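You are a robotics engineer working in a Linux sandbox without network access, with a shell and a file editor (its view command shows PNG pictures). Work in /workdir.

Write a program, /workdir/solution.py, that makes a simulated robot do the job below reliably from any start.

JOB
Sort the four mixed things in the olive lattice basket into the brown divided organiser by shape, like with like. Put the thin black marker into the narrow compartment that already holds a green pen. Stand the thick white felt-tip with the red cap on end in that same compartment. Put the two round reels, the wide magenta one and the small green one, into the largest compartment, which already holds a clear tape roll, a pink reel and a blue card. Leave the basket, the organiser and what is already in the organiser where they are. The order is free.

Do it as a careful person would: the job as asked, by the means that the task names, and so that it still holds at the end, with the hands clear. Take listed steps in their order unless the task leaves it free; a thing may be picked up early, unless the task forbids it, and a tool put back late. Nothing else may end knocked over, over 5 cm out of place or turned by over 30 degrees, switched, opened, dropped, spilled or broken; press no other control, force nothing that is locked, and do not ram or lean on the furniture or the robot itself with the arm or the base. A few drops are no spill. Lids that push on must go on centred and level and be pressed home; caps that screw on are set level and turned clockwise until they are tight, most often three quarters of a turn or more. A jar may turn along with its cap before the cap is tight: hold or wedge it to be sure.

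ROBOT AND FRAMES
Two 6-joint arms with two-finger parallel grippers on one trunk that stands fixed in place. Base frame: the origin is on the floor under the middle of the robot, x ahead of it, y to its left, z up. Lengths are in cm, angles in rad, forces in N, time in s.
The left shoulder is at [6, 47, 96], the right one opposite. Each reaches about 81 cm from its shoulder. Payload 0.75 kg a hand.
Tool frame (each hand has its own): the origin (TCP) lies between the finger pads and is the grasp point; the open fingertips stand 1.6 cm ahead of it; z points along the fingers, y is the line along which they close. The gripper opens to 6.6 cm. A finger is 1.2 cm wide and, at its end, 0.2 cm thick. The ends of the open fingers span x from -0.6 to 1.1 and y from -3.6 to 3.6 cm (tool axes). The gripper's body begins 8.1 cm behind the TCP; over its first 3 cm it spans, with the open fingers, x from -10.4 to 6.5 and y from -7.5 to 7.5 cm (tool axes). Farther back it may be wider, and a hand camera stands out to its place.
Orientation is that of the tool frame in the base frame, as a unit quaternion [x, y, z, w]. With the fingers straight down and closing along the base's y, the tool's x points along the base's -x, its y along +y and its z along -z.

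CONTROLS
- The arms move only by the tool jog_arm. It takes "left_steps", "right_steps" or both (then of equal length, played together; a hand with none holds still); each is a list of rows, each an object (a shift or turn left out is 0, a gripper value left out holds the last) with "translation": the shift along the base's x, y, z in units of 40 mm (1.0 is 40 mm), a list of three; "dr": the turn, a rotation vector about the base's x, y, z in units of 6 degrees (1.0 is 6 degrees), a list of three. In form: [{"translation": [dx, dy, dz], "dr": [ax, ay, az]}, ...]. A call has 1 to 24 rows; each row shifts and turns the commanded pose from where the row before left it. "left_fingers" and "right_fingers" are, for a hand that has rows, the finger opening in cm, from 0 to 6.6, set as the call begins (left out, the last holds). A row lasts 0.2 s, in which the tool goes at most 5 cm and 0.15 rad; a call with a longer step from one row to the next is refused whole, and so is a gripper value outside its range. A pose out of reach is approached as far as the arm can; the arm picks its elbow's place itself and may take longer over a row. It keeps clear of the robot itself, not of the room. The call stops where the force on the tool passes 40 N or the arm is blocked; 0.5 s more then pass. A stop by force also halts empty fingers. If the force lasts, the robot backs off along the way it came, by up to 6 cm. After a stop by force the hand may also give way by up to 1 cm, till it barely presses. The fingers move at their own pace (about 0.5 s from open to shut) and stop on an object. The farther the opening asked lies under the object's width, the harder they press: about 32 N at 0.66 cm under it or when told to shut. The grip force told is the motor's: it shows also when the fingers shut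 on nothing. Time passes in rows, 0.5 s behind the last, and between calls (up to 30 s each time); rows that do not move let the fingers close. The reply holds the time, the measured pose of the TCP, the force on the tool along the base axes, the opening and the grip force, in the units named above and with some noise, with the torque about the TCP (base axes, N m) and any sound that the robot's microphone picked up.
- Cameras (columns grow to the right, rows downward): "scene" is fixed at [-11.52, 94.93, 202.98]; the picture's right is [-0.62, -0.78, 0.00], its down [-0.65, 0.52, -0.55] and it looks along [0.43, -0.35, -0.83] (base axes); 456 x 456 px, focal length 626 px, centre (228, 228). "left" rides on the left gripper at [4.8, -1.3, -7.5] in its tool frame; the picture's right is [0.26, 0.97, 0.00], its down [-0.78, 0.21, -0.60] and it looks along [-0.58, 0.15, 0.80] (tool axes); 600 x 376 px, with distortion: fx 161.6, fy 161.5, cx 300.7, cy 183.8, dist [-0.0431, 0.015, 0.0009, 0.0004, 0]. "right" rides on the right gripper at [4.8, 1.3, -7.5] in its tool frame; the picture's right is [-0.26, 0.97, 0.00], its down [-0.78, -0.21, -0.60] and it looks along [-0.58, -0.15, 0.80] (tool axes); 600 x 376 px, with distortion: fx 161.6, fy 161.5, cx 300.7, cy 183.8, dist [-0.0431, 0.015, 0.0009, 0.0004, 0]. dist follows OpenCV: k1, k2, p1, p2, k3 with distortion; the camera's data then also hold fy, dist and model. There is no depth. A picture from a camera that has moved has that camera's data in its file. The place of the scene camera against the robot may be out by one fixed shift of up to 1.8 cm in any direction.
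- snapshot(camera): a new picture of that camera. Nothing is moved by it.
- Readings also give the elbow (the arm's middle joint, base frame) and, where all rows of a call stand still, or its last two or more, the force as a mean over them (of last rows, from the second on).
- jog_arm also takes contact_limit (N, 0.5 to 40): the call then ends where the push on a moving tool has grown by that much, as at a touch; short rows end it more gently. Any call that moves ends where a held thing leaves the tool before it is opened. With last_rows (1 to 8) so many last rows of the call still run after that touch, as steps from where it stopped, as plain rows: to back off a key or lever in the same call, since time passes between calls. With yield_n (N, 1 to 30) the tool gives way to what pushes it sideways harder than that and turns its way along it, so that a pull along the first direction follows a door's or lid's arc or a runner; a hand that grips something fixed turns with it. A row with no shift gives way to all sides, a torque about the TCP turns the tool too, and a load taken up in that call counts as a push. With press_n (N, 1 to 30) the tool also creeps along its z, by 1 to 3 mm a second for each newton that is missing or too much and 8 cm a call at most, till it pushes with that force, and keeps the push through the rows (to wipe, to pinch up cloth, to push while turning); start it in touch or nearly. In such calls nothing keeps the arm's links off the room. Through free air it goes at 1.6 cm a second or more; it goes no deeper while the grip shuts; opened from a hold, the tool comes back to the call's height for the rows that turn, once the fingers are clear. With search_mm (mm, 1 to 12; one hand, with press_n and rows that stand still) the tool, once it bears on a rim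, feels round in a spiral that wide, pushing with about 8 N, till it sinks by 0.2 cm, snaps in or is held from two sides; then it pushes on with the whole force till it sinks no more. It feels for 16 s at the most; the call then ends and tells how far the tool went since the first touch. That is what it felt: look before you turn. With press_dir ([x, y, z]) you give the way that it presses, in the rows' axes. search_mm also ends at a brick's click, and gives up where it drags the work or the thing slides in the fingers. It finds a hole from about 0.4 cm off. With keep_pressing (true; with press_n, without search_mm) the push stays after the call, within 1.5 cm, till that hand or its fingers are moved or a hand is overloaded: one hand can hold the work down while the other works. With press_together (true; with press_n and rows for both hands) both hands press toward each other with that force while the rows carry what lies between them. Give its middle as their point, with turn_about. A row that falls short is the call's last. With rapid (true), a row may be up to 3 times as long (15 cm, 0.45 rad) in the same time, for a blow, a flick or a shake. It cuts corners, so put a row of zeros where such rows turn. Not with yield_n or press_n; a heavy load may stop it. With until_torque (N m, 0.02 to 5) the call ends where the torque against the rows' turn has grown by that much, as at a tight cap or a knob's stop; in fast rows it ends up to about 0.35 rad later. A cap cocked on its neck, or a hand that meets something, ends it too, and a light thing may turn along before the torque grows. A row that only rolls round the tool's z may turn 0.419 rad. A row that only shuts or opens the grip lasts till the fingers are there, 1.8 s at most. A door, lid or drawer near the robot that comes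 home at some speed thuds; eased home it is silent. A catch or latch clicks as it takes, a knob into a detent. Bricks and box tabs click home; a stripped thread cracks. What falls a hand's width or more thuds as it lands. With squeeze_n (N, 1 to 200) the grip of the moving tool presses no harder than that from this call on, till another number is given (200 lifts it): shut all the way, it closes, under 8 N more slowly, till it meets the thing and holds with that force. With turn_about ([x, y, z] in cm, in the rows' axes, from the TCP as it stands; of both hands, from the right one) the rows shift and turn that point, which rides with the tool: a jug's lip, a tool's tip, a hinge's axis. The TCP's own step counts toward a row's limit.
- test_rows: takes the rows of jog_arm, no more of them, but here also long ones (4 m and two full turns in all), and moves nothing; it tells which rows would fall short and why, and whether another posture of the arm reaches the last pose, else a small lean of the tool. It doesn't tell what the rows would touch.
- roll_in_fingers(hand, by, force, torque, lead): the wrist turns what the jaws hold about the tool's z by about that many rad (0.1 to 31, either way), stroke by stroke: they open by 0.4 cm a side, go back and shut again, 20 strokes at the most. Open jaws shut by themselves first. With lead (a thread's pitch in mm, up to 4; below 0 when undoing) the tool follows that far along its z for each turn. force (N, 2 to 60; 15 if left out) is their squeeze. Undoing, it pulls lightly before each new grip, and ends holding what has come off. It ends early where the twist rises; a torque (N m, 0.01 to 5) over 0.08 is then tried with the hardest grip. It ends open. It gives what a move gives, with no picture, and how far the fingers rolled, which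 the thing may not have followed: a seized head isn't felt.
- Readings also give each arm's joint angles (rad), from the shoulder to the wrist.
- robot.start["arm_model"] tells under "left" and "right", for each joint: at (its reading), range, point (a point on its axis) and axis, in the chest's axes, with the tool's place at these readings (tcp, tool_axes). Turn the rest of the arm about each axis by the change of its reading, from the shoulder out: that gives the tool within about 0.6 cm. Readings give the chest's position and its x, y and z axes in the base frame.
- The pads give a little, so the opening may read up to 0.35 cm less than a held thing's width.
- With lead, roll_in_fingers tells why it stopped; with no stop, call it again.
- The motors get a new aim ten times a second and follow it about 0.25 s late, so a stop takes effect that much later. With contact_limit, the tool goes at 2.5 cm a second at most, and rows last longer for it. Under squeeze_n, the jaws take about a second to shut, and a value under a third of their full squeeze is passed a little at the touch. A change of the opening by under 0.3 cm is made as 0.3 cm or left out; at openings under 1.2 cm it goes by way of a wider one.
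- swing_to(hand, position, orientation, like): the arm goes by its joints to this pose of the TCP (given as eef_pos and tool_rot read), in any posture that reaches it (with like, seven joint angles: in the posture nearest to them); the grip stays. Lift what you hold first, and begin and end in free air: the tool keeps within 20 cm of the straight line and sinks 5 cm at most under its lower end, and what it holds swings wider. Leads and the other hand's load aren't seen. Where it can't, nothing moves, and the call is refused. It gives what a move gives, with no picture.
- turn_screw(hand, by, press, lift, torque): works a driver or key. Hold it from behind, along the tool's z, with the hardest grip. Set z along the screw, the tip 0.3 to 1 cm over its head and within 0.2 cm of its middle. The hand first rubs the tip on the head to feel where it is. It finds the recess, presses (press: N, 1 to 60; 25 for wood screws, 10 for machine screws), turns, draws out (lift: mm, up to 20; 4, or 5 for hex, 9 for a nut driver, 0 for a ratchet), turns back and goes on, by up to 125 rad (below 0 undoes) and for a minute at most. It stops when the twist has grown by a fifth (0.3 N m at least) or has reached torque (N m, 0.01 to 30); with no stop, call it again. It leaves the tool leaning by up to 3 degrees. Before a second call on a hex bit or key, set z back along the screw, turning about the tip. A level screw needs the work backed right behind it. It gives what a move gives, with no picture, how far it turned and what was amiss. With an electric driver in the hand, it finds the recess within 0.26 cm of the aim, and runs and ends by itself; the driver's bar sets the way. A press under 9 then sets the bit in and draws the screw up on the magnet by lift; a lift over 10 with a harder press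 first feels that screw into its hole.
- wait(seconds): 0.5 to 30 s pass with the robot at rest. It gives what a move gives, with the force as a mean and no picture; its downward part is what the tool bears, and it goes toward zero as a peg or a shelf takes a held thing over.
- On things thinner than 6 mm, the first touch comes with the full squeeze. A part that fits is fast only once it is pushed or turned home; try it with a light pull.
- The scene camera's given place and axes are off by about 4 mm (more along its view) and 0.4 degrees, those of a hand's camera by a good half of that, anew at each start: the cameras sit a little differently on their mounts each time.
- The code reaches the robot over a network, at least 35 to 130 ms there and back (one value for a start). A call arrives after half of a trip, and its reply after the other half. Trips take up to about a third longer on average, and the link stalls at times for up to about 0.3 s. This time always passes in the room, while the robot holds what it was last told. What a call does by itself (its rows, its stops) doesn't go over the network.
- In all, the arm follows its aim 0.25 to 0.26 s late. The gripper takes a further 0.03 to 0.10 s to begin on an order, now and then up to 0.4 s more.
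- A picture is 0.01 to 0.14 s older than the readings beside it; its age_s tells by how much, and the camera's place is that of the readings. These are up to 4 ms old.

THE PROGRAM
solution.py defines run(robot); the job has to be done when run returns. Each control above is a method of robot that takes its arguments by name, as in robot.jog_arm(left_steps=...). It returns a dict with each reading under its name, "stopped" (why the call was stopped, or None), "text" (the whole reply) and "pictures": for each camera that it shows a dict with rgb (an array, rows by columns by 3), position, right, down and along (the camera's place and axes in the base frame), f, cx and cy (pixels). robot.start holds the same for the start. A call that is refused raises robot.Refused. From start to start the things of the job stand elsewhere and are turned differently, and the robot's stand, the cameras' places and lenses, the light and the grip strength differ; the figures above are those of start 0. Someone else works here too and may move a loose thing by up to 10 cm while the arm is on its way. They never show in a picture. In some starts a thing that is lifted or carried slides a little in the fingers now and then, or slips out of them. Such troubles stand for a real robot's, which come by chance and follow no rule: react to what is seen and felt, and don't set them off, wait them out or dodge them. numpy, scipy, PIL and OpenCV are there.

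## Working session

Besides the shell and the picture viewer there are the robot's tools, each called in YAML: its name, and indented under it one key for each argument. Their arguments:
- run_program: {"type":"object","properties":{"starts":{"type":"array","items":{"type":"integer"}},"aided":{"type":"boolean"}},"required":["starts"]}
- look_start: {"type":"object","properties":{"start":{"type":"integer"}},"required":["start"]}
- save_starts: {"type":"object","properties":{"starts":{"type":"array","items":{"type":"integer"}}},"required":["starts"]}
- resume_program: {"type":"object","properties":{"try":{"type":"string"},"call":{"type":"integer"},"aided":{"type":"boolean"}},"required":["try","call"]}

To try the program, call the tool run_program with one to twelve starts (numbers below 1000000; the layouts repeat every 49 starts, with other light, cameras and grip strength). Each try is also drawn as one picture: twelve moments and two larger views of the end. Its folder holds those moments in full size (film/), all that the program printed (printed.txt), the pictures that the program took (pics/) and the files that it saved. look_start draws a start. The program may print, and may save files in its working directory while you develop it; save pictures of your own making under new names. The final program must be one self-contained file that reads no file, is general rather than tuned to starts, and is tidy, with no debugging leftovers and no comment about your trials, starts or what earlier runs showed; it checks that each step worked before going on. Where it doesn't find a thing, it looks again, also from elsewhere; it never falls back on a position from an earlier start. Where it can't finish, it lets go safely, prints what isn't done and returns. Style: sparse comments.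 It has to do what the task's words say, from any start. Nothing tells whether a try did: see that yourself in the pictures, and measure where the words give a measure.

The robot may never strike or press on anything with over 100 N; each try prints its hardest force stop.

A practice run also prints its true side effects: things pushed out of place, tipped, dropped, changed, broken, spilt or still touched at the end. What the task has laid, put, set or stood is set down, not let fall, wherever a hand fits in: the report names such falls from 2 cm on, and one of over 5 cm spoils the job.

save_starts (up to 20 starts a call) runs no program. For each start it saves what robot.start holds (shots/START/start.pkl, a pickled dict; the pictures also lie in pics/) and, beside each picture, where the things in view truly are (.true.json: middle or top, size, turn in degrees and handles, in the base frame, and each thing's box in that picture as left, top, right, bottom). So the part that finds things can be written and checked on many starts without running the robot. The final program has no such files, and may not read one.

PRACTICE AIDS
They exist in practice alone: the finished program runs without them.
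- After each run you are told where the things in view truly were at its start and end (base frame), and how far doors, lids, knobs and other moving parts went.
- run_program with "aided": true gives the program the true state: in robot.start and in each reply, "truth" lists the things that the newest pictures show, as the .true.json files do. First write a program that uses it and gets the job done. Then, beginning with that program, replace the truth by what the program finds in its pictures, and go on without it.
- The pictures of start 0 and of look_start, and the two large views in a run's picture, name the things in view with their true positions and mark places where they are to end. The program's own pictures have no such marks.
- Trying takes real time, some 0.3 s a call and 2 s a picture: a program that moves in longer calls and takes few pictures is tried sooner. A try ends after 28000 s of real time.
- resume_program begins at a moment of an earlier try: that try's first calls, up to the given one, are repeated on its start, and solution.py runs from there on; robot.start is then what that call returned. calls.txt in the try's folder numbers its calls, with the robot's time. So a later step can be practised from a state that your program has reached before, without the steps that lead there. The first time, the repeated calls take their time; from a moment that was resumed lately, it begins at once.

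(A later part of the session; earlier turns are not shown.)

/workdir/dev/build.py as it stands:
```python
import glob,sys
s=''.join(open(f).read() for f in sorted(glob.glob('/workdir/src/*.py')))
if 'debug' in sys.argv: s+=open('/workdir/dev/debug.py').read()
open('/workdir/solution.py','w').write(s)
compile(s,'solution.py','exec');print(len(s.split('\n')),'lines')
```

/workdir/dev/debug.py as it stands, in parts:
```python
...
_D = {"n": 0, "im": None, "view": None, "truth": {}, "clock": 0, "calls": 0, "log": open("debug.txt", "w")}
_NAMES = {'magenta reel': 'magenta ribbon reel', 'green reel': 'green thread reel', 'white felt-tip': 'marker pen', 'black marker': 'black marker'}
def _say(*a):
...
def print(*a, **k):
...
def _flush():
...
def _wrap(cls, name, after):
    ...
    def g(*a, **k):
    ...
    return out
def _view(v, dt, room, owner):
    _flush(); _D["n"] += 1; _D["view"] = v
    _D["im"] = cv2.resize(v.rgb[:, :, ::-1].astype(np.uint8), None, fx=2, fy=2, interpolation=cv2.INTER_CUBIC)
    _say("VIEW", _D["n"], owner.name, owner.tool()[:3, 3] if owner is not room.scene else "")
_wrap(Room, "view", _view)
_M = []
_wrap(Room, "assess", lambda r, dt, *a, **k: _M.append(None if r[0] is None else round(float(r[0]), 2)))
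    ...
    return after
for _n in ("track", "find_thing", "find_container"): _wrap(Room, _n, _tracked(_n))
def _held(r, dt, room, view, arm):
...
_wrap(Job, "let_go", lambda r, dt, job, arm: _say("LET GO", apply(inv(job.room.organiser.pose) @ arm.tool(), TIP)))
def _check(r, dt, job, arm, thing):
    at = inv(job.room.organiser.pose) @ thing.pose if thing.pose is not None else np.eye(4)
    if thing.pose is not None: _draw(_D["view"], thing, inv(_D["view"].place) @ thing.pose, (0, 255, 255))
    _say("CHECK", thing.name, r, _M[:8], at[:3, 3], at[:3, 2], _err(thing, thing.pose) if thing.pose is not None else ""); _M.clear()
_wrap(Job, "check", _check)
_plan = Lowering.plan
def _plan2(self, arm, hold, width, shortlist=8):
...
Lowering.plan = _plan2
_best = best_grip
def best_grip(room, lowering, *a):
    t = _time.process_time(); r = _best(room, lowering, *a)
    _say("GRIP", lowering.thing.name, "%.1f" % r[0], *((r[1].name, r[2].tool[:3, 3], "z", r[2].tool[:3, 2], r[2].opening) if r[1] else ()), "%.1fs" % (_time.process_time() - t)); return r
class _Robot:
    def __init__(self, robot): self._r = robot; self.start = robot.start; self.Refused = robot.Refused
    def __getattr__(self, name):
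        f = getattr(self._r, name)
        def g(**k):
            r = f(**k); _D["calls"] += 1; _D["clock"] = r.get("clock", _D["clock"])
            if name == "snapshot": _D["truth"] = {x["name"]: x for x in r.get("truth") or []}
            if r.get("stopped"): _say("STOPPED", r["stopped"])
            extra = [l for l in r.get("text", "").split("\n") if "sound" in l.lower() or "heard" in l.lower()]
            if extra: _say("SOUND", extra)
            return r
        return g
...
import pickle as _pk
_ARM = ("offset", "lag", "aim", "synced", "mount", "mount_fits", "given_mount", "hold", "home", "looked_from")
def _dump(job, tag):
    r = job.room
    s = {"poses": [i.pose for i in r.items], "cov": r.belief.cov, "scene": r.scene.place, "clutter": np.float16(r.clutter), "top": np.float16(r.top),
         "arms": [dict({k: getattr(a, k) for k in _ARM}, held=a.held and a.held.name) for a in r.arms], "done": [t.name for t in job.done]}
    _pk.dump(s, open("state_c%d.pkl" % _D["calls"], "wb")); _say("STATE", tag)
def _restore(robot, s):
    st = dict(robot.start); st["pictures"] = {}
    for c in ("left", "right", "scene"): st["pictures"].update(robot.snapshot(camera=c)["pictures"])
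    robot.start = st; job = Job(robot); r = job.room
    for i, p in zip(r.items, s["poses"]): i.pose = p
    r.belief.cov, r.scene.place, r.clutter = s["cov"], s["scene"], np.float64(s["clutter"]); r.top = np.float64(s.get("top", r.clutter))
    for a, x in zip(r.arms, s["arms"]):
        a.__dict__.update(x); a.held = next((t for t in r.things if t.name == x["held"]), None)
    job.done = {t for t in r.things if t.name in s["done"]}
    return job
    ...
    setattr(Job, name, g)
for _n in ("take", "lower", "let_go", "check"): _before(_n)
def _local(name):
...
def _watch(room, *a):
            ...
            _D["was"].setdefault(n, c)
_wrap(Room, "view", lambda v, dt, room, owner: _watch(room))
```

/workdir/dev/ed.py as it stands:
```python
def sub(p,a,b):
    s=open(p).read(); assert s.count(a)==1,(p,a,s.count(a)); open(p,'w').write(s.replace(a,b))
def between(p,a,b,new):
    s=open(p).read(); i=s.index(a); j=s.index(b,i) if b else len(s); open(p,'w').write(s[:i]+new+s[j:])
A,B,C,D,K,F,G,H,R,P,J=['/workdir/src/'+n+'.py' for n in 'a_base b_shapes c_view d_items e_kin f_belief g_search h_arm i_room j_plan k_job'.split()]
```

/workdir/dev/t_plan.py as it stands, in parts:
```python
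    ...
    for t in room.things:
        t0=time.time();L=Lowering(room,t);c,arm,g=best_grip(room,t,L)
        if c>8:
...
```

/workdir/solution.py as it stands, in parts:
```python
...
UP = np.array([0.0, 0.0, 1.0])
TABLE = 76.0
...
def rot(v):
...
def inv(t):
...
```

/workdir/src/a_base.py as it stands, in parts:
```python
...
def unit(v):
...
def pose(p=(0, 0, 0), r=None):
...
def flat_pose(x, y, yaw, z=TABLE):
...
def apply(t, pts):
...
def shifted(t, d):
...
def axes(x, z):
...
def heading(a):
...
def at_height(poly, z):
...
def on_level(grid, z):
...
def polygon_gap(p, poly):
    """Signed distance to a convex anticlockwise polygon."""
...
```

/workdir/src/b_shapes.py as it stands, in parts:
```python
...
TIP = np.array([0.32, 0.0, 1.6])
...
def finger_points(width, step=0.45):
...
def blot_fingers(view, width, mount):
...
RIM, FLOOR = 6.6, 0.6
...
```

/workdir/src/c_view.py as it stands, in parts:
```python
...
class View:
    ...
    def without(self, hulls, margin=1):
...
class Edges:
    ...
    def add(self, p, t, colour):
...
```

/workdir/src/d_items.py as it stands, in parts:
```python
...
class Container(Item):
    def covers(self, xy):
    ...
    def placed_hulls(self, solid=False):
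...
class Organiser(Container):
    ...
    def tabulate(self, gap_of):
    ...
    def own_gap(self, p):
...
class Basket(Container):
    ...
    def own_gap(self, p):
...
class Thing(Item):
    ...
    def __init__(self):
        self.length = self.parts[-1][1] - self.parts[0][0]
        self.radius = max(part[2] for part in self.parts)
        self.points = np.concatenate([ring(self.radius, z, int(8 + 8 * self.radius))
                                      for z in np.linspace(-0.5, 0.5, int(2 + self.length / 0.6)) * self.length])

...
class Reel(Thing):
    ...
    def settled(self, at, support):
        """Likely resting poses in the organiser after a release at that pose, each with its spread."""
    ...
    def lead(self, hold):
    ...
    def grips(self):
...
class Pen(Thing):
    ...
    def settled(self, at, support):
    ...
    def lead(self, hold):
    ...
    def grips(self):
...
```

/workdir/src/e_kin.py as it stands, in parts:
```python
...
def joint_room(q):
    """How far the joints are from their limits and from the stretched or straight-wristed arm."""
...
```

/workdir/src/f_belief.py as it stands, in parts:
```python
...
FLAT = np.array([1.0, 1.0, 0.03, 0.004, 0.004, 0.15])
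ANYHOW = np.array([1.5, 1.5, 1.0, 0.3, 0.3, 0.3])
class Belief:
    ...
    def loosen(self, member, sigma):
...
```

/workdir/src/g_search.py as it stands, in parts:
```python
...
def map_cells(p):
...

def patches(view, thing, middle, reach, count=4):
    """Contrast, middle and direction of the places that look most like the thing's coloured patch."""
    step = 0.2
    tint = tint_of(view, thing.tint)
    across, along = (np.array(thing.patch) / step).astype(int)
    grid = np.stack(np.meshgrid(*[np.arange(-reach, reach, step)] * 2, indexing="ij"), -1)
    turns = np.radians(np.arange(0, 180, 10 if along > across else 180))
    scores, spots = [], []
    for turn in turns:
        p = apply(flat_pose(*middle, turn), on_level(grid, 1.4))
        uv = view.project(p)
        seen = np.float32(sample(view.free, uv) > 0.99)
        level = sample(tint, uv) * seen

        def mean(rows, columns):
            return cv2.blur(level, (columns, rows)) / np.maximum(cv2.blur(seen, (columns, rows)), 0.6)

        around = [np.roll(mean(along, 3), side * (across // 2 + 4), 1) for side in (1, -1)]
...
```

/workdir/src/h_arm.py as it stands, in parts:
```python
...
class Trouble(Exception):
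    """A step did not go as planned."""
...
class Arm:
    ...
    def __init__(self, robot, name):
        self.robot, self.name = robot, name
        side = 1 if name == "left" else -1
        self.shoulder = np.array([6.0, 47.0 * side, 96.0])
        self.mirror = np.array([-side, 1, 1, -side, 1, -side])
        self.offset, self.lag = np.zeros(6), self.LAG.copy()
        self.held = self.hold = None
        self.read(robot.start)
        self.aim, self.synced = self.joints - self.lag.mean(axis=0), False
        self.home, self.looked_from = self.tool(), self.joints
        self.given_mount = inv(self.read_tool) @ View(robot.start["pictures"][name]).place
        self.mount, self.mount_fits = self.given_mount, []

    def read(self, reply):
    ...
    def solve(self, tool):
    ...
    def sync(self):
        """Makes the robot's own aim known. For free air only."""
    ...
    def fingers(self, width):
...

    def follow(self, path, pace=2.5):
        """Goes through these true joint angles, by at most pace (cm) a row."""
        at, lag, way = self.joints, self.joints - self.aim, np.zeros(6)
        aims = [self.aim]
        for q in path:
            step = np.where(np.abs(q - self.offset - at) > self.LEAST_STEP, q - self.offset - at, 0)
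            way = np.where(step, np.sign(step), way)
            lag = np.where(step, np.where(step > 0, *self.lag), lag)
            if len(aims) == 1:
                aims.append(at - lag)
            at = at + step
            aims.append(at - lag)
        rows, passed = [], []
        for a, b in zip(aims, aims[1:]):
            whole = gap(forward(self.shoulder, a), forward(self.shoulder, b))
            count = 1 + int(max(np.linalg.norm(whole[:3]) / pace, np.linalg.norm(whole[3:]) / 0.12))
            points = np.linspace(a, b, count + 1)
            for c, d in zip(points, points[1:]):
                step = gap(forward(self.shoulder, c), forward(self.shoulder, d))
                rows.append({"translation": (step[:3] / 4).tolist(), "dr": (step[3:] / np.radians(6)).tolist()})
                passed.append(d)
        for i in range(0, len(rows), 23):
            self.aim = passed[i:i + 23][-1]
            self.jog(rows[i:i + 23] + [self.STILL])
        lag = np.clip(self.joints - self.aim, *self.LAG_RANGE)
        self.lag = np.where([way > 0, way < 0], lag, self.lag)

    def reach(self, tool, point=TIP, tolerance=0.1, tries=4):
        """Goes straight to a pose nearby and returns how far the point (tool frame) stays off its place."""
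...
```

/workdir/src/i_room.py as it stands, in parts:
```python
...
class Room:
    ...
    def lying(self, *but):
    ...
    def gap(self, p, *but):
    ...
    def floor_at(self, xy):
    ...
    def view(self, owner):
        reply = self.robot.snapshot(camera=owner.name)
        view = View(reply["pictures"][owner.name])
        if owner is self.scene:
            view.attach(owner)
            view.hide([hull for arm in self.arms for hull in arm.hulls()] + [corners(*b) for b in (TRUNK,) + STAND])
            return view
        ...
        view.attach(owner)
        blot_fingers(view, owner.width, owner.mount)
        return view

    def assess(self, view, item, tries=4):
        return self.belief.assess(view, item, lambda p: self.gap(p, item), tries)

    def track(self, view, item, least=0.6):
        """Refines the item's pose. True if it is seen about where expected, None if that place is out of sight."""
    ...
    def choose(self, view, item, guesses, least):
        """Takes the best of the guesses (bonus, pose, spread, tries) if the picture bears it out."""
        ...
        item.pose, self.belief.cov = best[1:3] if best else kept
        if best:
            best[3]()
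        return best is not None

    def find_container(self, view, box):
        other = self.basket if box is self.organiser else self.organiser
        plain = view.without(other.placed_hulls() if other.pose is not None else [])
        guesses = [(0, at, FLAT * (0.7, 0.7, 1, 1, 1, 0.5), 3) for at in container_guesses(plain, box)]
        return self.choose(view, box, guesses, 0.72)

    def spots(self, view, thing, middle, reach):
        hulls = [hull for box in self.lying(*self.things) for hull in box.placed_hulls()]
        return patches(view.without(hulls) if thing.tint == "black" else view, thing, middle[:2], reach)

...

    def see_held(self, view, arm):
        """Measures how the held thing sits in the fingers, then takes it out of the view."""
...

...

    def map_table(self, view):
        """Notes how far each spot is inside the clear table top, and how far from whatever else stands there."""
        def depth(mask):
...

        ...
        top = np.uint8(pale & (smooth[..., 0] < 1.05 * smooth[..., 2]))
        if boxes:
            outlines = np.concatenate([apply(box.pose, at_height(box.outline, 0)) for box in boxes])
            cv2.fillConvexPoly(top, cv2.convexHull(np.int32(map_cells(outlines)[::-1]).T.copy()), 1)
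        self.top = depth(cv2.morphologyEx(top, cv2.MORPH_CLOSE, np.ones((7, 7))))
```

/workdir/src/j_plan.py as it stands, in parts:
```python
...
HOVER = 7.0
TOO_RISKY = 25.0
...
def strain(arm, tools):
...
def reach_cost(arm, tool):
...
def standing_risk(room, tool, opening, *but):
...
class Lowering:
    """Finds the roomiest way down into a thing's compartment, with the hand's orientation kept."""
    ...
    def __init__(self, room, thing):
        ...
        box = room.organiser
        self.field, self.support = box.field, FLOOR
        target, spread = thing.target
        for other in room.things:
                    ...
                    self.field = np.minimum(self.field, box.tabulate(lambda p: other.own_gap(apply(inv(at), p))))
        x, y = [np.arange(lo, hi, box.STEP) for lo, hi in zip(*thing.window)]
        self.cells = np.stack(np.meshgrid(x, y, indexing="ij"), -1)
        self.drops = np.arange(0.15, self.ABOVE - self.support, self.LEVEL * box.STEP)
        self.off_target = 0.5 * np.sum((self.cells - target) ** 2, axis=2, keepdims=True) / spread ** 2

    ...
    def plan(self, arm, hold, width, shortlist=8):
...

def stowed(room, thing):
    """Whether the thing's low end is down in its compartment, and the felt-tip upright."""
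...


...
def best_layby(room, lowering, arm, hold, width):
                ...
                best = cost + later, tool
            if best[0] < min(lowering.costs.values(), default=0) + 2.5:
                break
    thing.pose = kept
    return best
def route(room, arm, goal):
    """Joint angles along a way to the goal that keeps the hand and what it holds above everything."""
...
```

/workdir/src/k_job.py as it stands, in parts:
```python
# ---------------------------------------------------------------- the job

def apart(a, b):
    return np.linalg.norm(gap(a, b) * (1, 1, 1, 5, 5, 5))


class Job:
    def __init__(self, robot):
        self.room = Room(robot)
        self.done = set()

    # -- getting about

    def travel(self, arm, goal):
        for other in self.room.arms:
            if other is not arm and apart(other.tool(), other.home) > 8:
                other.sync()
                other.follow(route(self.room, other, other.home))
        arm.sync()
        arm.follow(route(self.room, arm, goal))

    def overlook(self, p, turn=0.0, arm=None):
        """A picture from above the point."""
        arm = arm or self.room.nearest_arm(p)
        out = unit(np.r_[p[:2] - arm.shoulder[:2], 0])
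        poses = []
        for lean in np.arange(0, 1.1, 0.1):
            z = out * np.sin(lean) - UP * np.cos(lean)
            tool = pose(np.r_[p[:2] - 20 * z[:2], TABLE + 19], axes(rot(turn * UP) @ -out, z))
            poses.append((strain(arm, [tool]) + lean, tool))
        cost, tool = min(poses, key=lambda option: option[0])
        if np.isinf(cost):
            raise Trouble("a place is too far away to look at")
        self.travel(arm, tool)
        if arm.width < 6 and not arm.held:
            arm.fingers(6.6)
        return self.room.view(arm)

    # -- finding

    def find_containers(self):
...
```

View /tmp/a.png

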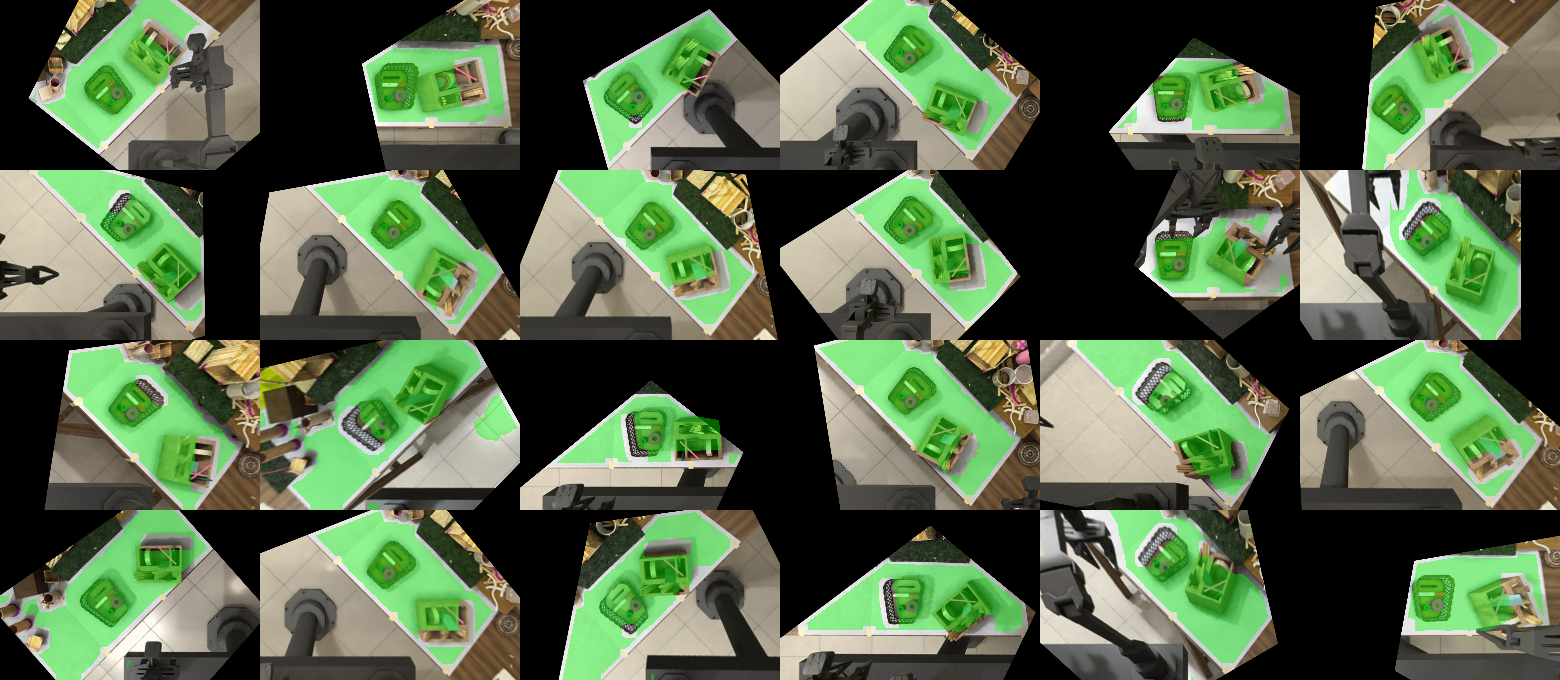

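```bash
cd /workdir && python - <<'E'
exec(open('dev/ed.py').read())
sub(P,'''            if best[0] < min(lowering.costs.values(), default=0) + 2.5:
                break
''','''                if best[0] < min(lowering.costs.values()) + 2.5:
                    break
''')
between(R,"        if boxes:\n","\n\n\n",'''        if boxes:
            cells = map_cells(np.concatenate([apply(box.pose, at_height(box.outline, 0)) for box in boxes]))
            cv2.fillConvexPoly(top, cv2.convexHull(np.int32(cells[::-1]).T.copy()), 1)
            parts = cv2.connectedComponents(top, connectivity=4)[1]
            top = np.uint8(parts == parts[map_cells(boxes[0].pose[:3, 3])])
        self.top = depth(cv2.morphologyEx(top, cv2.MORPH_CLOSE, np.ones((7, 7))))''')
sub(R,'''        blot_fingers(view, owner.width, owner.mount)
        return view
''','''        blot_fingers(view, owner.width, owner.mount)
        if owner.held:
            owner.hold_seen = self.see_held(view, owner)
        return view
''')
sub(H,"        self.held = self.hold = None\n","        self.held = self.hold = self.hold_seen = None\n")
sub(R,'''        if best:
            best[3]()
        return best is not None
''','''        if best:
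            best[3]()
            if isinstance(item, Container) and kept[0] is not None:
                self.carry_contents(item, kept[0])
        return best is not None

    def carry_contents(self, box, before):
        moved = box.pose @ inv(before)
        for thing in self.lying(self.organiser, self.basket):
            if box.covers(apply(moved, thing.pose[:3, 3])):
                thing.pose = moved @ thing.pose
                self.belief.loosen(thing, 0.2 * FLAT)
''')
between(R,"    def spots(","    def see_held(",'''    def spots(self, view, thing, middle, reach, level=0.0):
        if thing.tint == "black":
            view = view.without([hull for box in self.lying(*self.things) for hull in box.placed_hulls()])
        return patches(view, thing, middle[:2], reach, level)

    def find_thing(self, view, thing, middle, least=0.8):
        """Looks for the thing round the middle: lying flat, or else at any slant or on top of the organiser."""
        spots = [(contrast, xy, self.floor_at(xy), along) for contrast, xy, along in self.spots(view, thing, middle, 16)]
        flat = [(contrast, at, FLAT * (0.6, 0.6, 1, 1, 1, 1), 6)
                for contrast, *spot in spots for at in thing.lying(*spot)]
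        if self.choose(view, thing, flat, 0.85):
            return True
        spots = spots[:2] + [(contrast, xy, TABLE + RIM, along)
                             for contrast, xy, along in self.spots(view, thing, middle, 16, RIM)[:2]
                             if self.organiser.covers(xy)]
        slanted = [(contrast - 0.05, at, ANYHOW, 16) for contrast, *spot in spots for at in thing.slanted(*spot)]
        return self.choose(view, thing, flat + slanted, least)

    def find_settled(self, view, thing):
        """Looks for the thing where it should have come to rest in the organiser."""
        frame = self.organiser.pose
        guesses = [(-0.1 * i, frame @ at, spread, 24)
                   for i, (at, spread) in enumerate(thing.settled(inv(frame) @ thing.pose, self.support(thing)[0]))]
        return self.choose(view, thing, guesses, 0.6)

    def stowed(self, thing):
        """Whether the thing's low end is down in its compartment."""
        if thing not in self.lying():
            return False
        ends = apply(inv(self.organiser.pose) @ thing.pose, [UP * thing.length / 2, -UP * thing.length / 2])
        low = ends[np.argmin(ends[:, 2])]
        return polygon_gap(low, thing.compartment) < 0.3 and low[2] < RIM - 2

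    def support(self, thing):
        """The height and the place, in the organiser, of what the thing is to rest on."""
        for other in self.things:
            if other is not thing and isinstance(other, Reel) and isinstance(thing, Reel) and self.stowed(other):
                at = inv(self.organiser.pose) @ other.pose
                if at[2, 3] < FLOOR + 1.5:
                    return apply(at, other.points)[:, 2].max(), at[:2, 3]
        return FLOOR, thing.target[0]

''')
sub(G,"def patches(view, thing, middle, reach, count=4):","def patches(view, thing, middle, reach, height, count=4):")
sub(G,"on_level(grid, 1.4))","on_level(grid, height + 1.4))")
between(P,"        self.field, self.support = box.field, FLOOR\n","        x, y = [np.arange(lo, hi, box.STEP)",'''        self.field = box.field
        self.support, target = room.support(thing)
        for other in room.things:
            if other is not thing and room.stowed(other) and isinstance(other, Pen):
                at = inv(other.pose) @ box.pose
                self.field = np.minimum(self.field, box.tabulate(lambda p: other.own_gap(apply(at, p))))
''')
sub(P,"/ spread ** 2","/ thing.target[1] ** 2")
between(P,"def stowed(","def best_grip(","")
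open(J,'w').write('''# ---------------------------------------------------------------- the job

SCAN = [(45, 47), (45, -47), (40, 15), (40, -15), (35, 75), (35, -75), (60, 35), (60, -35), (58, 65), (58, -65)]


def apart(a, b):
    return np.linalg.norm(gap(a, b) * (1, 1, 1, 5, 5, 5))


class Job:
    def __init__(self, robot):
        self.room = Room(robot)
        self.placed = set()
        self.last_place = {}

    # -- getting about

    def park(self, *arms):
        for arm in arms:
            if apart(arm.tool(), arm.home) > 8:
                arm.sync()
                arm.follow(route(self.room, arm, arm.home))

    def travel(self, arm, goal):
        self.park(*[other for other in self.room.arms if other is not arm])
        arm.sync()
        arm.follow(route(self.room, arm, goal))

    def overlook(self, p, turn=0.0):
        """A picture from above the point."""
        options = []
        for arm, lean in itertools.product(self.room.arms, np.arange(0, 1.1, 0.1)):
            out = unit(np.r_[p[:2] - arm.shoulder[:2], 0])
            z = out * np.sin(lean) - UP * np.cos(lean)
            tool = pose(np.r_[p[:2] - 20 * z[:2], TABLE + 19], axes(rot(turn * UP) @ -out, z))
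            options.append((strain(arm, [tool]) + lean + 0.003 * apart(arm.tool(), tool), arm, tool))
        cost, arm, tool = min(options, key=first)
        if np.isinf(cost):
            return None
        self.travel(arm, tool)
        if arm.width < 6 and not arm.held:
            arm.fingers(6.6)
        return self.room.view(arm)

    # -- finding

    def container_views(self):
        room = self.room
        self.park(*room.arms)
        yield room.view(room.scene)
        for spot in SCAN:
            yield self.overlook(np.array(spot))
            yield room.view(room.scene)

    def find_container(self, box):
        room = self.room
        for view in self.container_views():
            if view and room.find_container(view, box):
                above = self.overlook(box.pose[:3, 3])
                if above and (room.track(above, box, 0.7) or room.find_container(above, box)):
                    return
        raise Trouble(f"the {box.name} is not to be found")

    def survey(self, p, turn=0.0):
        """A picture from above the point, with the containers near it checked."""
        view = self.overlook(p, turn)
        for box in (self.room.organiser, self.room.basket):
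            if view and np.linalg.norm(box.pose[:2, 3] - p[:2]) < 16 and self.room.track(view, box) is False:
                self.find_container(box)
                view = self.overlook(p, turn)
        return view

    def places_to_search(self, thing):
        room = self.room
        near = self.last_place.get(thing, room.basket.pose[:3, 3])
        yield from (near, room.basket.pose[:3, 3], room.organiser.pose[:3, 3])
        self.park(*room.arms)
        for _, xy, _ in room.spots(room.view(room.scene), thing, near, 30)[:2]:
            yield xy
        for a in np.arange(5) * 0.4 * np.pi:
            yield near + 17 * heading(a)

    def find(self, thing):
        room, thing.pose = self.room, None
        for least, turn in ((0.8, 0.0), (0.68, 1.3)):
            for place in self.places_to_search(thing):
                view = self.survey(place, turn)
                if view and room.find_thing(view, thing, place, least):
                    return self.update(view, place)
        raise Trouble(f"the {thing.name} is not to be found")

    def update(self, view, place):
        """Checks on the loose things round the place."""
        room = self.room
        for thing in room.things:
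            if thing in self.placed or thing is view.owner.held:
                continue
            if thing.pose is not None and np.linalg.norm(thing.pose[:2, 3] - place[:2]) < 14:
                if room.track(view, thing, 0.7) is False:
                    thing.pose = None
            if thing.pose is None:
                room.find_thing(view, thing, place, 0.85)
            if thing.pose is not None:
                self.last_place[thing] = thing.pose[:3, 3]

    # -- handling

    def take(self, arm, thing, grip):
        room = self.room
        self.travel(arm, shifted(grip.tool, HOVER * UP))
        arm.fingers(grip.opening)
        for lift in (HOVER, 3.0):
            arm.reach(shifted(grip.tool, lift * UP), tolerance=0.4, tries=2)
            view, before = room.view(arm), thing.pose
            if room.track(view, thing, 0.55) is False or np.linalg.norm(gap(before, thing.pose)[:3]) > 1.5:
                raise Trouble(f"the {thing.name} has been moved")
            if lift == HOVER:
                for other in room.lying(thing, *self.placed):
                    if other.gap(thing.pose[:3, 3]) < 6 and other is not room.organiser:
                        if room.track(view, other, 0.45) is False:
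                            raise Trouble(f"the {other.name} has been moved")
            grip = min(thing.grips(), key=lambda g: apart(g.tool, grip.tool) + abs(g.opening - grip.opening))
            if standing_risk(room, grip.tool, grip.opening) > TOO_RISKY:
                raise Trouble(f"the way to the {thing.name} is not free")
        arm.reach(shifted(grip.tool, 1.4 * UP), tolerance=0.15)
        short = arm.reach(grip.tool, tries=3)
        if np.linalg.norm(short) > 0.55:
            raise Trouble(f"the fingers did not get down round the {thing.name}")
        arm.fingers(0)
        if not -0.6 < arm.width - grip.width < 0.5:
            arm.fingers(grip.opening)
            raise Trouble(f"the fingers missed the {thing.name}")
        out = thing.pose[:3, 2] * np.sign(thing.pose[2, 2]) if room.stowed(thing) and isinstance(thing, Pen) else UP
        arm.held = thing
        arm.hold = shifted(inv(grip.tool) @ thing.pose, short @ grip.tool[:3, :3] * (1, 0, 1))
        arm.reach(shifted(grip.tool, HOVER * out), tolerance=1, tries=1)
        room.view(arm)

    def let_go(self, arm):
        thing, arm.held = arm.held, None
        thing.pose = arm.tool() @ arm.hold
        self.last_place[thing] = thing.pose[:3, 3]
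        self.room.belief.loosen(thing, 0.5 * FLAT)
        arm.fingers(arm.width + 0.15 + thing.release)

    def lay_down(self, arm, lowering):
        """Lays the held thing where it can be taken afresh."""
        room, thing = self.room, arm.held
        tool = best_layby(room, lowering, arm, arm.hold, arm.width)[1]
        if tool is None:
            tool = flat_pose(*room.basket.pose[:2, 3], 0, TABLE + 0.6) @ thing.level(arm.hold) @ inv(arm.hold)
            tool = min((pose(tool[:3, 3], rot(a * UP) @ tool[:3, :3]) for a in np.arange(12) * np.pi / 6),
                       key=lambda t: reach_cost(arm, t) + standing_risk(room, t, arm.width))
        self.travel(arm, shifted(tool, 4 * UP))
        view = room.view(arm)
        room.track(view, room.basket if room.basket.covers(tool[:3, 3]) else room.organiser)
        points = np.r_[apply(arm.hold, thing.points), finger_points(round(arm.width, 1))]
        tool = shifted(tool, (room.floor_at(tool[:3, 3]) + 0.1 - apply(tool, points)[:, 2].min()) * UP)
        arm.reach(shifted(tool, 1.4 * UP), tolerance=0.2)
        arm.reach(tool, tolerance=0.15, tries=2)
        self.let_go(arm)
        arm.reach(shifted(tool, 5 * UP), tolerance=1, tries=1)

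    def descend(self, arm, lowering, way):
        """Lowers the held thing along the way and lets go. If anything is amiss it backs out and returns False."""
        room, thing, planned = self.room, arm.held, arm.hold

        def go(level, **how):
            return arm.reach(lowering.tool(way.turn, way.places[level], arm.hold), thing.lead(arm.hold), **how)

        def look():
            seen = room.track(room.view(arm), room.organiser)
            return seen is not False and np.abs(apply(arm.hold, thing.ends) - apply(planned, thing.ends)).max() < 0.6

        last = len(way.places) - 1
        levels = sorted({0, min(5, last), last, *range(7, last, 2)})
        if not look():
            return False
        for i, level in enumerate(levels):
            good = np.linalg.norm(go(level, tolerance=0.15)) < 0.45
            if good and level in (5, 9, 13):
                good = look() and np.linalg.norm(go(level, tolerance=0.15)) < 0.45
            if not good:
                for back in levels[:i][::-1]:
                    go(back, tolerance=0.3, tries=2)
                return False
        tools = [lowering.tool(way.turn, way.places[level], arm.hold) for level in levels[-2::-1]]
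        self.let_go(arm)
        self.placed.add(thing)
        for tool in [arm.tool() @ pose(-4.5 * UP)] if isinstance(thing, Pen) else tools:
            arm.reach(tool, tolerance=0.35, tries=2)
        return True

    def stow(self, arm, lowering):
        room = self.room
        for _ in range(4):
            way = lowering.plan(arm, arm.hold, arm.width + 0.15)
            if way.cost > TOO_RISKY or not arm.hold_seen:
                break
            self.travel(arm, lowering.tool(way.turn, way.places[0], arm.hold))
            if self.descend(arm, lowering, way):
                return
            if room.track(room.view(arm), room.organiser) is False:
                self.find_container(room.organiser)
        self.lay_down(arm, lowering)

    # -- the whole

    def check(self):
        """Looks into the organiser and takes whatever is not in its place off the list."""
        room = self.room
        view = self.survey(apply(room.organiser.pose, (-5, 0, 0)))
        for thing in [thing for thing in room.things if thing in self.placed]:
            released = thing.pose
            if isinstance(thing, Marker):
                # It does not show in the dark slot, so it is looked for round the organiser instead.
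                if not room.find_thing(view, thing, released[:3, 3], 0.9) or room.organiser.covers(thing.pose[:3, 3]):
                    thing.pose = released
            elif not room.find_settled(view, thing) and not room.find_thing(view, thing, released[:3, 3], 0.7):
                thing.pose = None
            if not self.in_place(thing):
                self.placed.discard(thing)

    def in_place(self, thing):
        return self.room.stowed(thing) and (not isinstance(thing, FeltTip) or abs(thing.pose[2, 2]) > 0.85)

    def sort_one(self, thing):
        room = self.room
        if thing.pose is not None:
            self.update(self.survey(thing.pose[:3, 3]), thing.pose[:3, 3])
        if thing.pose is None:
            self.find(thing)
        if self.in_place(thing):
            self.placed.add(thing)
            return
        lowering = Lowering(room, thing)
        cost, arm, grip = best_grip(room, thing, lowering)
        if cost > 8:
            easiest, giver, handy = best_grip(room, thing)
            if giver and easiest + best_layby(room, lowering, giver, inv(handy.tool) @ thing.pose, handy.width)[0] < cost - 2:
                self.take(giver, thing, handy)
                return self.lay_down(giver, lowering)
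        if arm is None:
            raise Trouble(f"there is no safe grip on the {thing.name}")
        self.take(arm, thing, grip)
        self.stow(arm, lowering)
        if thing in self.placed:
            self.check()

    def recover(self):
        """Gets both hands empty and clear."""
        for arm in self.room.arms:
            thing = arm.held
            if thing and arm.width < 0.4:
                arm.held, thing.pose = None, None
                self.last_place[thing] = apply(arm.tool(), TIP)
            if arm.tool()[2, 3] < TABLE + 12:
                arm.rise(6)
            if arm.held:
                self.lay_down(arm, Lowering(self.room, thing))

    def attempt(self, step, *arguments):
        try:
            step(*arguments)
            return True
        except Trouble as trouble:
            print(f"Note: {trouble}.")
            return False

    def begin(self):
        room = self.room
        view = room.view(room.scene)
        found = [room.find_container(view, box) for box in (room.organiser, room.basket)]
        room.map_table(view)
        for box, seen in zip((room.organiser, room.basket), found):
            above = self.overlook(box.pose[:3, 3]) if seen else None
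            if not (above and room.track(above, box, 0.7)):
                box.pose = None
                self.find_container(box)
        room.map_table(view)

    def sort(self):
        room = self.room
        if self.attempt(self.begin):
            for rounds, thing in itertools.product((4, 3), room.things):
                for _ in range(rounds):
                    if thing not in self.placed and not self.attempt(self.sort_one, thing):
                        self.attempt(self.recover) or self.attempt(self.recover)
        for arm in room.arms:
            if arm.held:
                self.attempt(self.let_go, arm)
            self.attempt(self.park, arm)


def run(robot):
    job = Job(robot)
    job.sort()
    for thing in job.room.things:
        if thing not in job.placed:
            print(f"Not done: the {thing.name} is not in its place.")
''')
sub(D,"        self.radius = max(part[2] for part in self.parts)\n","        self.radius = max(part[2] for part in self.parts)\n        self.ends = np.array([UP, -UP]) * max(self.length / 2, self.radius)\n")
sub(H,'''    def follow(self''','''    def rise(self, height):
        goal = shifted(self.tool(), height * UP)
        self.reach(goal if joint_room(self.solve(goal)) > 0 else self.tool() @ pose(-height * UP), tolerance=1, tries=1)

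    def follow(self''')
Z='dev/debug.py'
sub(Z,'for _n in ("track", "find_thing", "find_container"):','for _n in ("track", "find_thing", "find_container", "find_settled"):')
between(Z,"def _check(","_plan = Lowering.plan",'''_wrap(Job, "check", lambda r, dt, job: _say("CHECK", [(t.tint, _local(_NAMES[t.name])) for t in job.room.things if t in job.placed]))
_wrap(Job, "descend", lambda r, dt, *a: _say("DESCEND", r))
_wrap(Room, "spots", lambda r, dt, room, view, thing, *a: _M.append("c" + "/".join("%.2f" % s[0] for s in r)))
''')
between(Z,"_best = best_grip","class _Robot",'''_best = best_grip
def best_grip(room, thing, lowering=None, *a):
    t = _time.process_time(); r = _best(room, thing, lowering, *a)
    if not a: _say("GRIP", thing.name, "%.1f" % r[0], *((r[1].name, r[2].tool[:3, 3], "z", r[2].tool[:3, 2], r[2].opening) if r[1] else ()), "%.1fs" % (_time.process_time() - t))
    return r
_lay = best_layby
def best_layby(*a):
    t = _time.process_time(); r = _lay(*a); _say("LAYBY %.1f" % r[0], None if r[1] is None else r[1][:3, 3], "%.1fs" % (_time.process_time() - t)); return r
''')
sub(Z,'for _n in ("take", "lower", "let_go", "check")','for _n in ("sort_one", "stow", "let_go", "check")')
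sub(Z,'[t.name for t in job.done]','[t.name for t in job.placed]')
sub(Z,'job.done = {','job.placed = {')
sub(Z,'"hold", "home"','"hold", "hold_seen", "home"')
sub(Z,'''            if name == "snapshot": _D["truth"] = {x["name"]: x for x in r.get("truth") or []}
''','''            if name == "snapshot": _D["truth"] = {x["name"]: x for x in r.get("truth") or []}; _watch(None)
''')
sub(Z,'''_wrap(Room, "view", lambda v, dt, room, owner: _watch(room))\n''','')
sub(Z,'''def _view(v, dt, room, owner):
    _flush(); _D["n"] += 1; _D["view"] = v
    _D["im"] = cv2.resize(v.rgb[:, :, ::-1].astype(np.uint8), None, fx=2, fy=2, interpolation=cv2.INTER_CUBIC)
    _say("VIEW", _D["n"], owner.name, owner.tool()[:3, 3] if owner is not room.scene else "")
_wrap(Room, "view", _view)
''','''def _view(r, dt, v, owner):
    _flush(); _D["n"] += 1; _D["view"] = v
    _D["im"] = cv2.resize(v.rgb[:, :, ::-1].astype(np.uint8), None, fx=2, fy=2, interpolation=cv2.INTER_CUBIC)
    _say("VIEW", _D["n"], owner.name, owner.tool()[:3, 3] if owner.name != "scene" else "")
_wrap(View, "attach", _view)
''')
sub('dev/t_plan.py',"        t0=time.time()","        t0=time.time()")
E
python dev/build.py debug; (OMP_NUM_THREADS=1 python dev/t_plan.py 42 > /tmp/p1.txt 2>&1 &) ; OMP_NUM_THREADS=1 python dev/t_plan.py 2; sleep 5; cat /tmp/p1.txt
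```

```text
1902 lines
2 mag direct 9.3 relay left 1.3+4.4 (array([35.  ,  3.  , 77.05]), array([0., 0., 1.])) 13s
2 mag r pick 1.6 lean 14 body 1.2 | pl 2.7 tilt 11 cl 0.23 body 2.0 drop 1.2 [-1.3  -0.85] 14s
2 gre l pick 0.5 lean 14 body 4.0 | pl 4.5 tilt 34 cl 0.15 body 2.0 drop 1.5 [-2.8 -0.1] 2s
2 red direct 25.0 relay left 0.3+6.4 (array([31.  ,  3.  , 77.15]), array([-0.17,  0.98,  0.  ])) 7s
2 red r pick 1.8 lean  0 body 3.3 | pl 4.5 tilt 82 cl 0.13 body 1.6 drop 0.2 [-10.8   -1.75] 7s
2 bla direct 25.0 relay left 0.9+1.2 (array([39.  ,  5.  , 76.78]), array([-0.94, -0.34,  0.  ])) 45s
2 bla r pick 0.8 lean 46 body 1.3 | pl 0.4 tilt 36 cl 0.48 body 2.1 drop 0.1 [-10.65   0.8 ] 46s
42 mag direct 8.3 relay left 1.3+4.3 (array([43.  ,  3.  , 77.05]), array([0., 0., 1.])) 8s
42 mag r pick 1.8 lean 14 body 1.0 | pl 2.3 tilt 11 cl 0.29 body 2.9 drop 1.1 [-1.75 -0.7 ] 9s
42 gre l pick 0.3 lean 14 body 3.4 | pl 3.0 tilt 34 cl 0.18 body 1.5 drop 1.5 [-2.5 -0.1] 2s
42 red direct 25.0 relay left 0.2+5.8 (array([39.  ,  3.  , 77.15]), array([-0.94,  0.34,  0.  ])) 8s
42 red r pick 1.0 lean 15 body 2.9 | pl 4.3 tilt 68 cl 0.15 body 3.0 drop 0.2 [-10.8   -1.75] 8s
42 bla direct 25.0 relay left 0.4+0.9 (array([41.  ,  3.  , 76.78]), array([ 1., -0., -0.])) 31s
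42 bla r pick 0.5 lean 46 body 1.6 | pl 0.4 tilt 38 cl 0.44 body 2.0 drop 0.1 [-10.8   0.8] 31s
```

```bash
cd /workdir && cat > dev/s.py <<'E'
import sys,glob,re
for d in sorted(glob.glob('/workdir/runs/%s*'%sys.argv[1])):
    try: L=open(d+'/debug.txt').read().split('\n')
    except FileNotFoundError: print(d,'no log'); continue
    print('==',d.split('/')[-1])
    checks=[l for l in L if ' CHECK' in l]; last=None
    for l in L:
        if re.search('PRINT|STOPPED|SOUND|MOVED|DESCEND False|LAYBY|held False|Error|File "|END$',l) and 'DESCEND True' not in l or (checks and l is checks[-1]):
            print(re.sub(r'array\(|\)|\'|  +',' ',l)[:260].replace('  ',' '))
E
```

```text
(no output)
```

run_program:
  starts: [2,23,7,10]
  aided: true

```text
start 2: the program ran to its end; ended at 965 s after 507 calls; force stops 2, the hardest at 40 N; side effects: none; picture: runs/012_start2/film.png
truly, at the start (base frame, cm): black marker middle [51.0, 15.0, 76.8], turned -90.0 degrees; marker pen middle [47.0, 15.0, 77.2], turned -90.0 degrees; magenta ribbon reel middle [41.7, 11.5, 77.1], turned -90.0 degrees; organiser big compartment top [47.5, -7.0, 76.6], turned 107.0 degrees; green thread reel middle [40.5, 17.0, 77.3], turned -90.0 degrees; half stick middle [38.2, -12.0, 81.5], turned 103.0 degrees; half stick middle [39.2, -11.9, 81.4], turned 103.0 degrees; half stick middle [39.3, -12.4, 81.3], turned 103.0 degrees; long stick offcut middle [41.1, -11.5, 81.7], turned 104.0 degrees; cardboard offcut middle [39.0, -16.2, 81.9], turned -167.0 degrees; stick stub middle [39.4, -12.9, 81.2], turned 103.0 degrees; half stick middle [40.3, -12.2, 81.3], turned 104.0 degrees; long stick offcut middle [41.3, -12.3, 81.5], turned 104.0 degrees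; craft stick middle [36.9, -5.3, 80.6], turned 103.0 degrees; half stick middle [40.4, -13.0, 81.0], turned 104.0 degrees; craft stick middle [36.8, -5.0, 80.6], turned 103.0 degrees
truly, at the end (base frame, cm): black marker middle [34.2, 3.4, 76.5], turned -32.0 degrees; marker pen middle [47.4, 14.9, 77.2], turned -89.0 degrees; green thread reel middle [41.8, 17.4, 77.3], turned -90.0 degrees; craft stick middle [35.8, -4.2, 81.0], turned 103.0 degrees; craft stick middle [35.9, -4.2, 80.7], turned 102.0 degrees; craft stick middle [37.2, -3.3, 80.5], turned 94.0 degrees; craft stick middle [35.9, -4.1, 80.5], turned 102.0 degrees; craft stick middle [35.8, -4.1, 80.3], turned 101.0 degrees; craft stick middle [37.0, -4.0, 80.9], turned 103.0 degrees; craft stick middle [37.2, -3.6, 80.5], turned 95.0 degrees; craft stick middle [38.2, -2.9, 80.6], turned 94.0 degrees; craft stick middle [37.1, -4.0, 80.7], turned 101.0 degrees; craft stick middle [37.2, -3.9, 80.5], turned 98.0 degrees; craft stick middle [38.5, -3.7, 80.6], turned 100.0 degrees; narrow tape roll middle [46.0, -3.3, 80.6], turned -171.0 degrees; pink ribbon reel middle [46.0, -3.3, 80.2], turned -171.0 degrees
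Note: the arm was stopped (stopped in row 5 (left hand): the force on the tool passed its limit at 40 N (the readings are from after the stop); the commanded pose is now the measured one).
Note: the arm was stopped (stopped in row 4 (left hand): the force on the tool passed its limit at 40 N (the readings are from after the stop); the commanded pose is now the measured one).
Note: the fingers missed the green reel.
Note: the fingers missed the green reel.
Note: there is no safe grip on the white felt-tip.
Note: there is no safe grip on the white felt-tip.
Note: there is no safe grip on the white felt-tip.
Note: there is no safe grip on the white felt-tip.
Note: the fingers missed the black marker.
Note: the fingers missed the green reel.
Note: the fingers missed the green reel.
Note: the fingers missed the green reel.
Note: there is no safe grip on the white felt-tip.
Note: there is no safe grip on the white felt-tip.
Note: there is no safe grip on the white felt-tip.
Note: the fingers missed the black marker.
Note: the fingers missed the black marker.
Note: the fingers did not get down round the black marker.
Note: a pose is out of the arm's range.
Note: a pose is out of the arm's range.
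Not done: the green reel is not in its place.
Not done: the white felt-tip is not in its place.
Not done: the black marker is not in its place.

start 23: the program ran to its end; ended at 957 s after 570 calls; force stops 0; side effects: green thread reel was let fall 2 cm into its place; picture: runs/012_start23/film.png
truly, at the start (base frame, cm): black marker middle [60.8, 60.8, 76.8], turned -45.0 degrees; organiser pen slot top [66.5, 27.8, 76.6], turned -51.0 degrees; marker pen middle [58.0, 58.0, 77.2], turned -45.0 degrees; magenta ribbon reel middle [56.7, 51.8, 77.1], turned -45.0 degrees; green thread reel middle [52.0, 54.8, 77.3], turned -45.0 degrees; stick stand with bows middle [36.8, 91.9, 81.9], turned -45.0 degrees; pink-lined stick pot middle [45.3, 97.6, 80.6], turned -45.0 degrees; turf offcut middle [36.8, 110.1, 76.3], turned -45.0 degrees
truly, at the end (base frame, cm): black marker middle [65.9, 27.3, 80.2], turned 88.0 degrees; organiser pen slot top [66.4, 27.9, 76.6], turned -52.0 degrees; marker pen middle [62.6, 26.6, 83.3], turned -159.0 degrees; magenta ribbon reel middle [71.1, 20.3, 77.4], turned -140.0 degrees; organiser big compartment top [72.3, 19.7, 76.6], turned -52.0 degrees; green thread reel middle [74.3, 21.0, 79.1], turned -141.0 degrees; stick stand with bows middle [36.8, 91.9, 81.9], turned -45.0 degrees; pink-lined stick pot middle [45.3, 97.6, 80.6], turned -45.0 degrees; turf offcut middle [36.8, 110.1, 76.3], turned -45.0 degrees
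Note: the fingers missed the green reel.
Note: the fingers missed the green reel.
Note: the fingers missed the green reel.
Note: the fingers missed the green reel.

start 7: the program ran to its end; ended at 742 s after 389 calls; force stops 0; side effects: magenta ribbon reel was let fall 5 cm into its place; picture: runs/012_start7/film.png
truly, at the start (base frame, cm): black marker middle [67.9, -53.7, 76.8], turned -135.0 degrees; organiser pen slot top [35.1, -82.2, 76.6], turned 69.0 degrees; marker pen middle [65.1, -50.9, 77.2], turned -135.0 degrees; magenta ribbon reel middle [58.9, -49.7, 77.1], turned -135.0 degrees; organiser big compartment top [39.2, -73.0, 76.6], turned 69.0 degrees; green thread reel middle [61.9, -44.9, 77.3], turned -135.0 degrees; craft stick middle [31.9, -65.0, 80.6], turned 65.0 degrees; craft stick middle [33.0, -65.5, 80.7], turned 65.0 degrees; craft stick middle [34.1, -65.9, 80.6], turned 65.0 degrees; narrow tape roll middle [40.4, -70.3, 80.6], turned 159.0 degrees; pink ribbon reel middle [40.4, -70.3, 80.2], turned 159.0 degrees; half stick middle [28.7, -71.1, 81.5], turned 65.0 degrees; half stick middle [29.5, -71.6, 81.4], turned 65.0 degrees; olive lattice basket middle [63.7, -49.5, 78.3], turned -135.0 degrees; long stick offcut middle [31.3, -72.5, 81.7], turned 65.0 degrees; half stick middle [29.3, -72.1, 81.3], turned 65.0 degrees
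truly, at the end (base frame, cm): black marker middle [35.5, -82.8, 79.8], turned -15.0 degrees; organiser pen slot top [34.5, -82.4, 76.6], turned 67.0 degrees; marker pen middle [37.3, -85.1, 83.3], turned -46.0 degrees; magenta ribbon reel middle [65.6, -43.5, 77.1], turned -50.0 degrees; organiser big compartment top [38.8, -73.3, 76.6], turned 67.0 degrees; green thread reel middle [61.3, -48.6, 77.3], turned -148.0 degrees; craft stick middle [31.7, -65.1, 80.6], turned 64.0 degrees; craft stick middle [32.8, -65.7, 80.6], turned 64.0 degrees; craft stick middle [33.9, -66.1, 80.6], turned 64.0 degrees; narrow tape roll middle [40.2, -70.5, 80.6], turned 158.0 degrees; pink ribbon reel middle [40.1, -70.6, 80.2], turned 158.0 degrees; half stick middle [28.4, -71.2, 81.5], turned 64.0 degrees; half stick middle [29.2, -71.7, 81.5], turned 64.0 degrees; long stick offcut middle [30.9, -72.7, 81.7], turned 64.0 degrees; half stick middle [29.0, -72.1, 81.3], turned 63.0 degrees; half stick middle [29.8, -72.6, 81.3], turned 64.0 degrees
truly, parts that move: bead box lid turns from 0 (shut) to 150 (open) degrees: -0 at the start, -0 to -0 on the way, -0 at the end
Note: the fingers did not get down round the green reel.
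Note: the fingers did not get down round the green reel.
Note: the fingers did not get down round the green reel.
Note: the fingers did not get down round the green reel.
Note: there is no safe grip on the magenta reel.
Note: there is no safe grip on the magenta reel.
Note: there is no safe grip on the magenta reel.
Note: the fingers did not get down round the green reel.
Note: the fingers did not get down round the green reel.
Note: the fingers did not get down round the green reel.
Not done: the magenta reel is not in its place.
Not done: the green reel is not in its place.

start 10: the program ran to its end; ended at 549 s after 288 calls; force stops 0; side effects: none; picture: runs/012_start10/film.png
truly, at the start (base frame, cm): black marker middle [39.6, 82.0, 76.8], turned -45.0 degrees; organiser pen slot top [55.8, 50.6, 76.6], turned 28.0 degrees; marker pen middle [36.8, 79.2, 77.2], turned -45.0 degrees; magenta ribbon reel middle [35.5, 73.0, 77.1], turned -45.0 degrees; organiser big compartment top [65.0, 54.9, 76.6], turned 28.0 degrees; green thread reel middle [30.8, 76.0, 77.3], turned -45.0 degrees; stick stub middle [53.3, 58.7, 81.3], turned -155.0 degrees; stick stub middle [52.9, 59.5, 81.2], turned -157.0 degrees; stick stub middle [53.8, 57.8, 81.2], turned -152.0 degrees; cardboard offcut middle [54.4, 61.6, 81.9], turned 114.0 degrees; green pen middle [57.2, 49.5, 80.3], turned -65.0 degrees; pink ribbon middle [59.7, 51.7, 82.6], its own corners [[54.2, 53.9, 82.6], [54.0, 53.4, 82.6], [65.2, 49.5, 82.6], [65.3, 50.1, 82.6]], 100% lying open; blue card sheet middle [59.3, 56.3, 80.9], its own corners [[57.5, 54.0, 76.6], [62.2, 55.9, 76.6], [61.1, 58.5, 85.2], [56.6, 56.3, 85.3]], 40% lying open; long stick offcut middle [58.6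, 60.0, 81.5], turned 24.0 degrees; half stick middle [57.8, 60.8, 81.0], turned 24.0 degrees; stick stub middle [57.7, 61.8, 81.2], turned 24.0 degrees
truly, at the end (base frame, cm): black marker middle [56.2, 49.8, 80.2], turned -24.0 degrees; organiser pen slot top [55.8, 50.6, 76.6], turned 28.0 degrees; marker pen middle [56.5, 46.8, 83.3], turned -85.0 degrees; magenta ribbon reel middle [63.8, 53.5, 77.4], turned 87.0 degrees; organiser big compartment top [65.0, 54.9, 76.6], turned 28.0 degrees; green thread reel middle [34.6, 72.2, 77.3], turned -45.0 degrees; stick stub middle [53.3, 58.7, 81.3], turned -155.0 degrees; stick stub middle [52.9, 59.5, 81.2], turned -157.0 degrees; stick stub middle [53.8, 57.8, 81.2], turned -152.0 degrees; cardboard offcut middle [54.4, 61.6, 81.9], turned 114.0 degrees; green pen middle [57.3, 49.6, 80.3], turned -65.0 degrees; pink ribbon middle [59.7, 51.7, 82.6], its own corners [[54.2, 53.9, 82.6], [54.0, 53.4, 82.6], [65.2, 49.5, 82.6], [65.3, 50.1, 82.6]], 100% lying open; blue card sheet middle [59.3, 56.3, 80.9], its own corners [[57.5, 54.0, 76.6], [62.2, 55.9, 76.6], [61.1, 58.5, 85.2], [56.6, 56.3, 85.3]], 40% lying open; long stick offcut middle [58.6, 60.0, 81.5], turned 24.0 degrees; half stick middle [57.8, 60.8, 81.0], turned 24.0 degrees; stick stub middle [57.7, 61.8, 81.2], turned 24.0 degrees
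Note: the fingers missed the green reel.
Note: the fingers missed the green reel.
Note: the fingers missed the green reel.
Note: the fingers missed the green reel.
Note: the fingers missed the green reel.
Note: the fingers missed the green reel.
Note: the fingers missed the green reel.
Not done: the green reel is not in its place.
```

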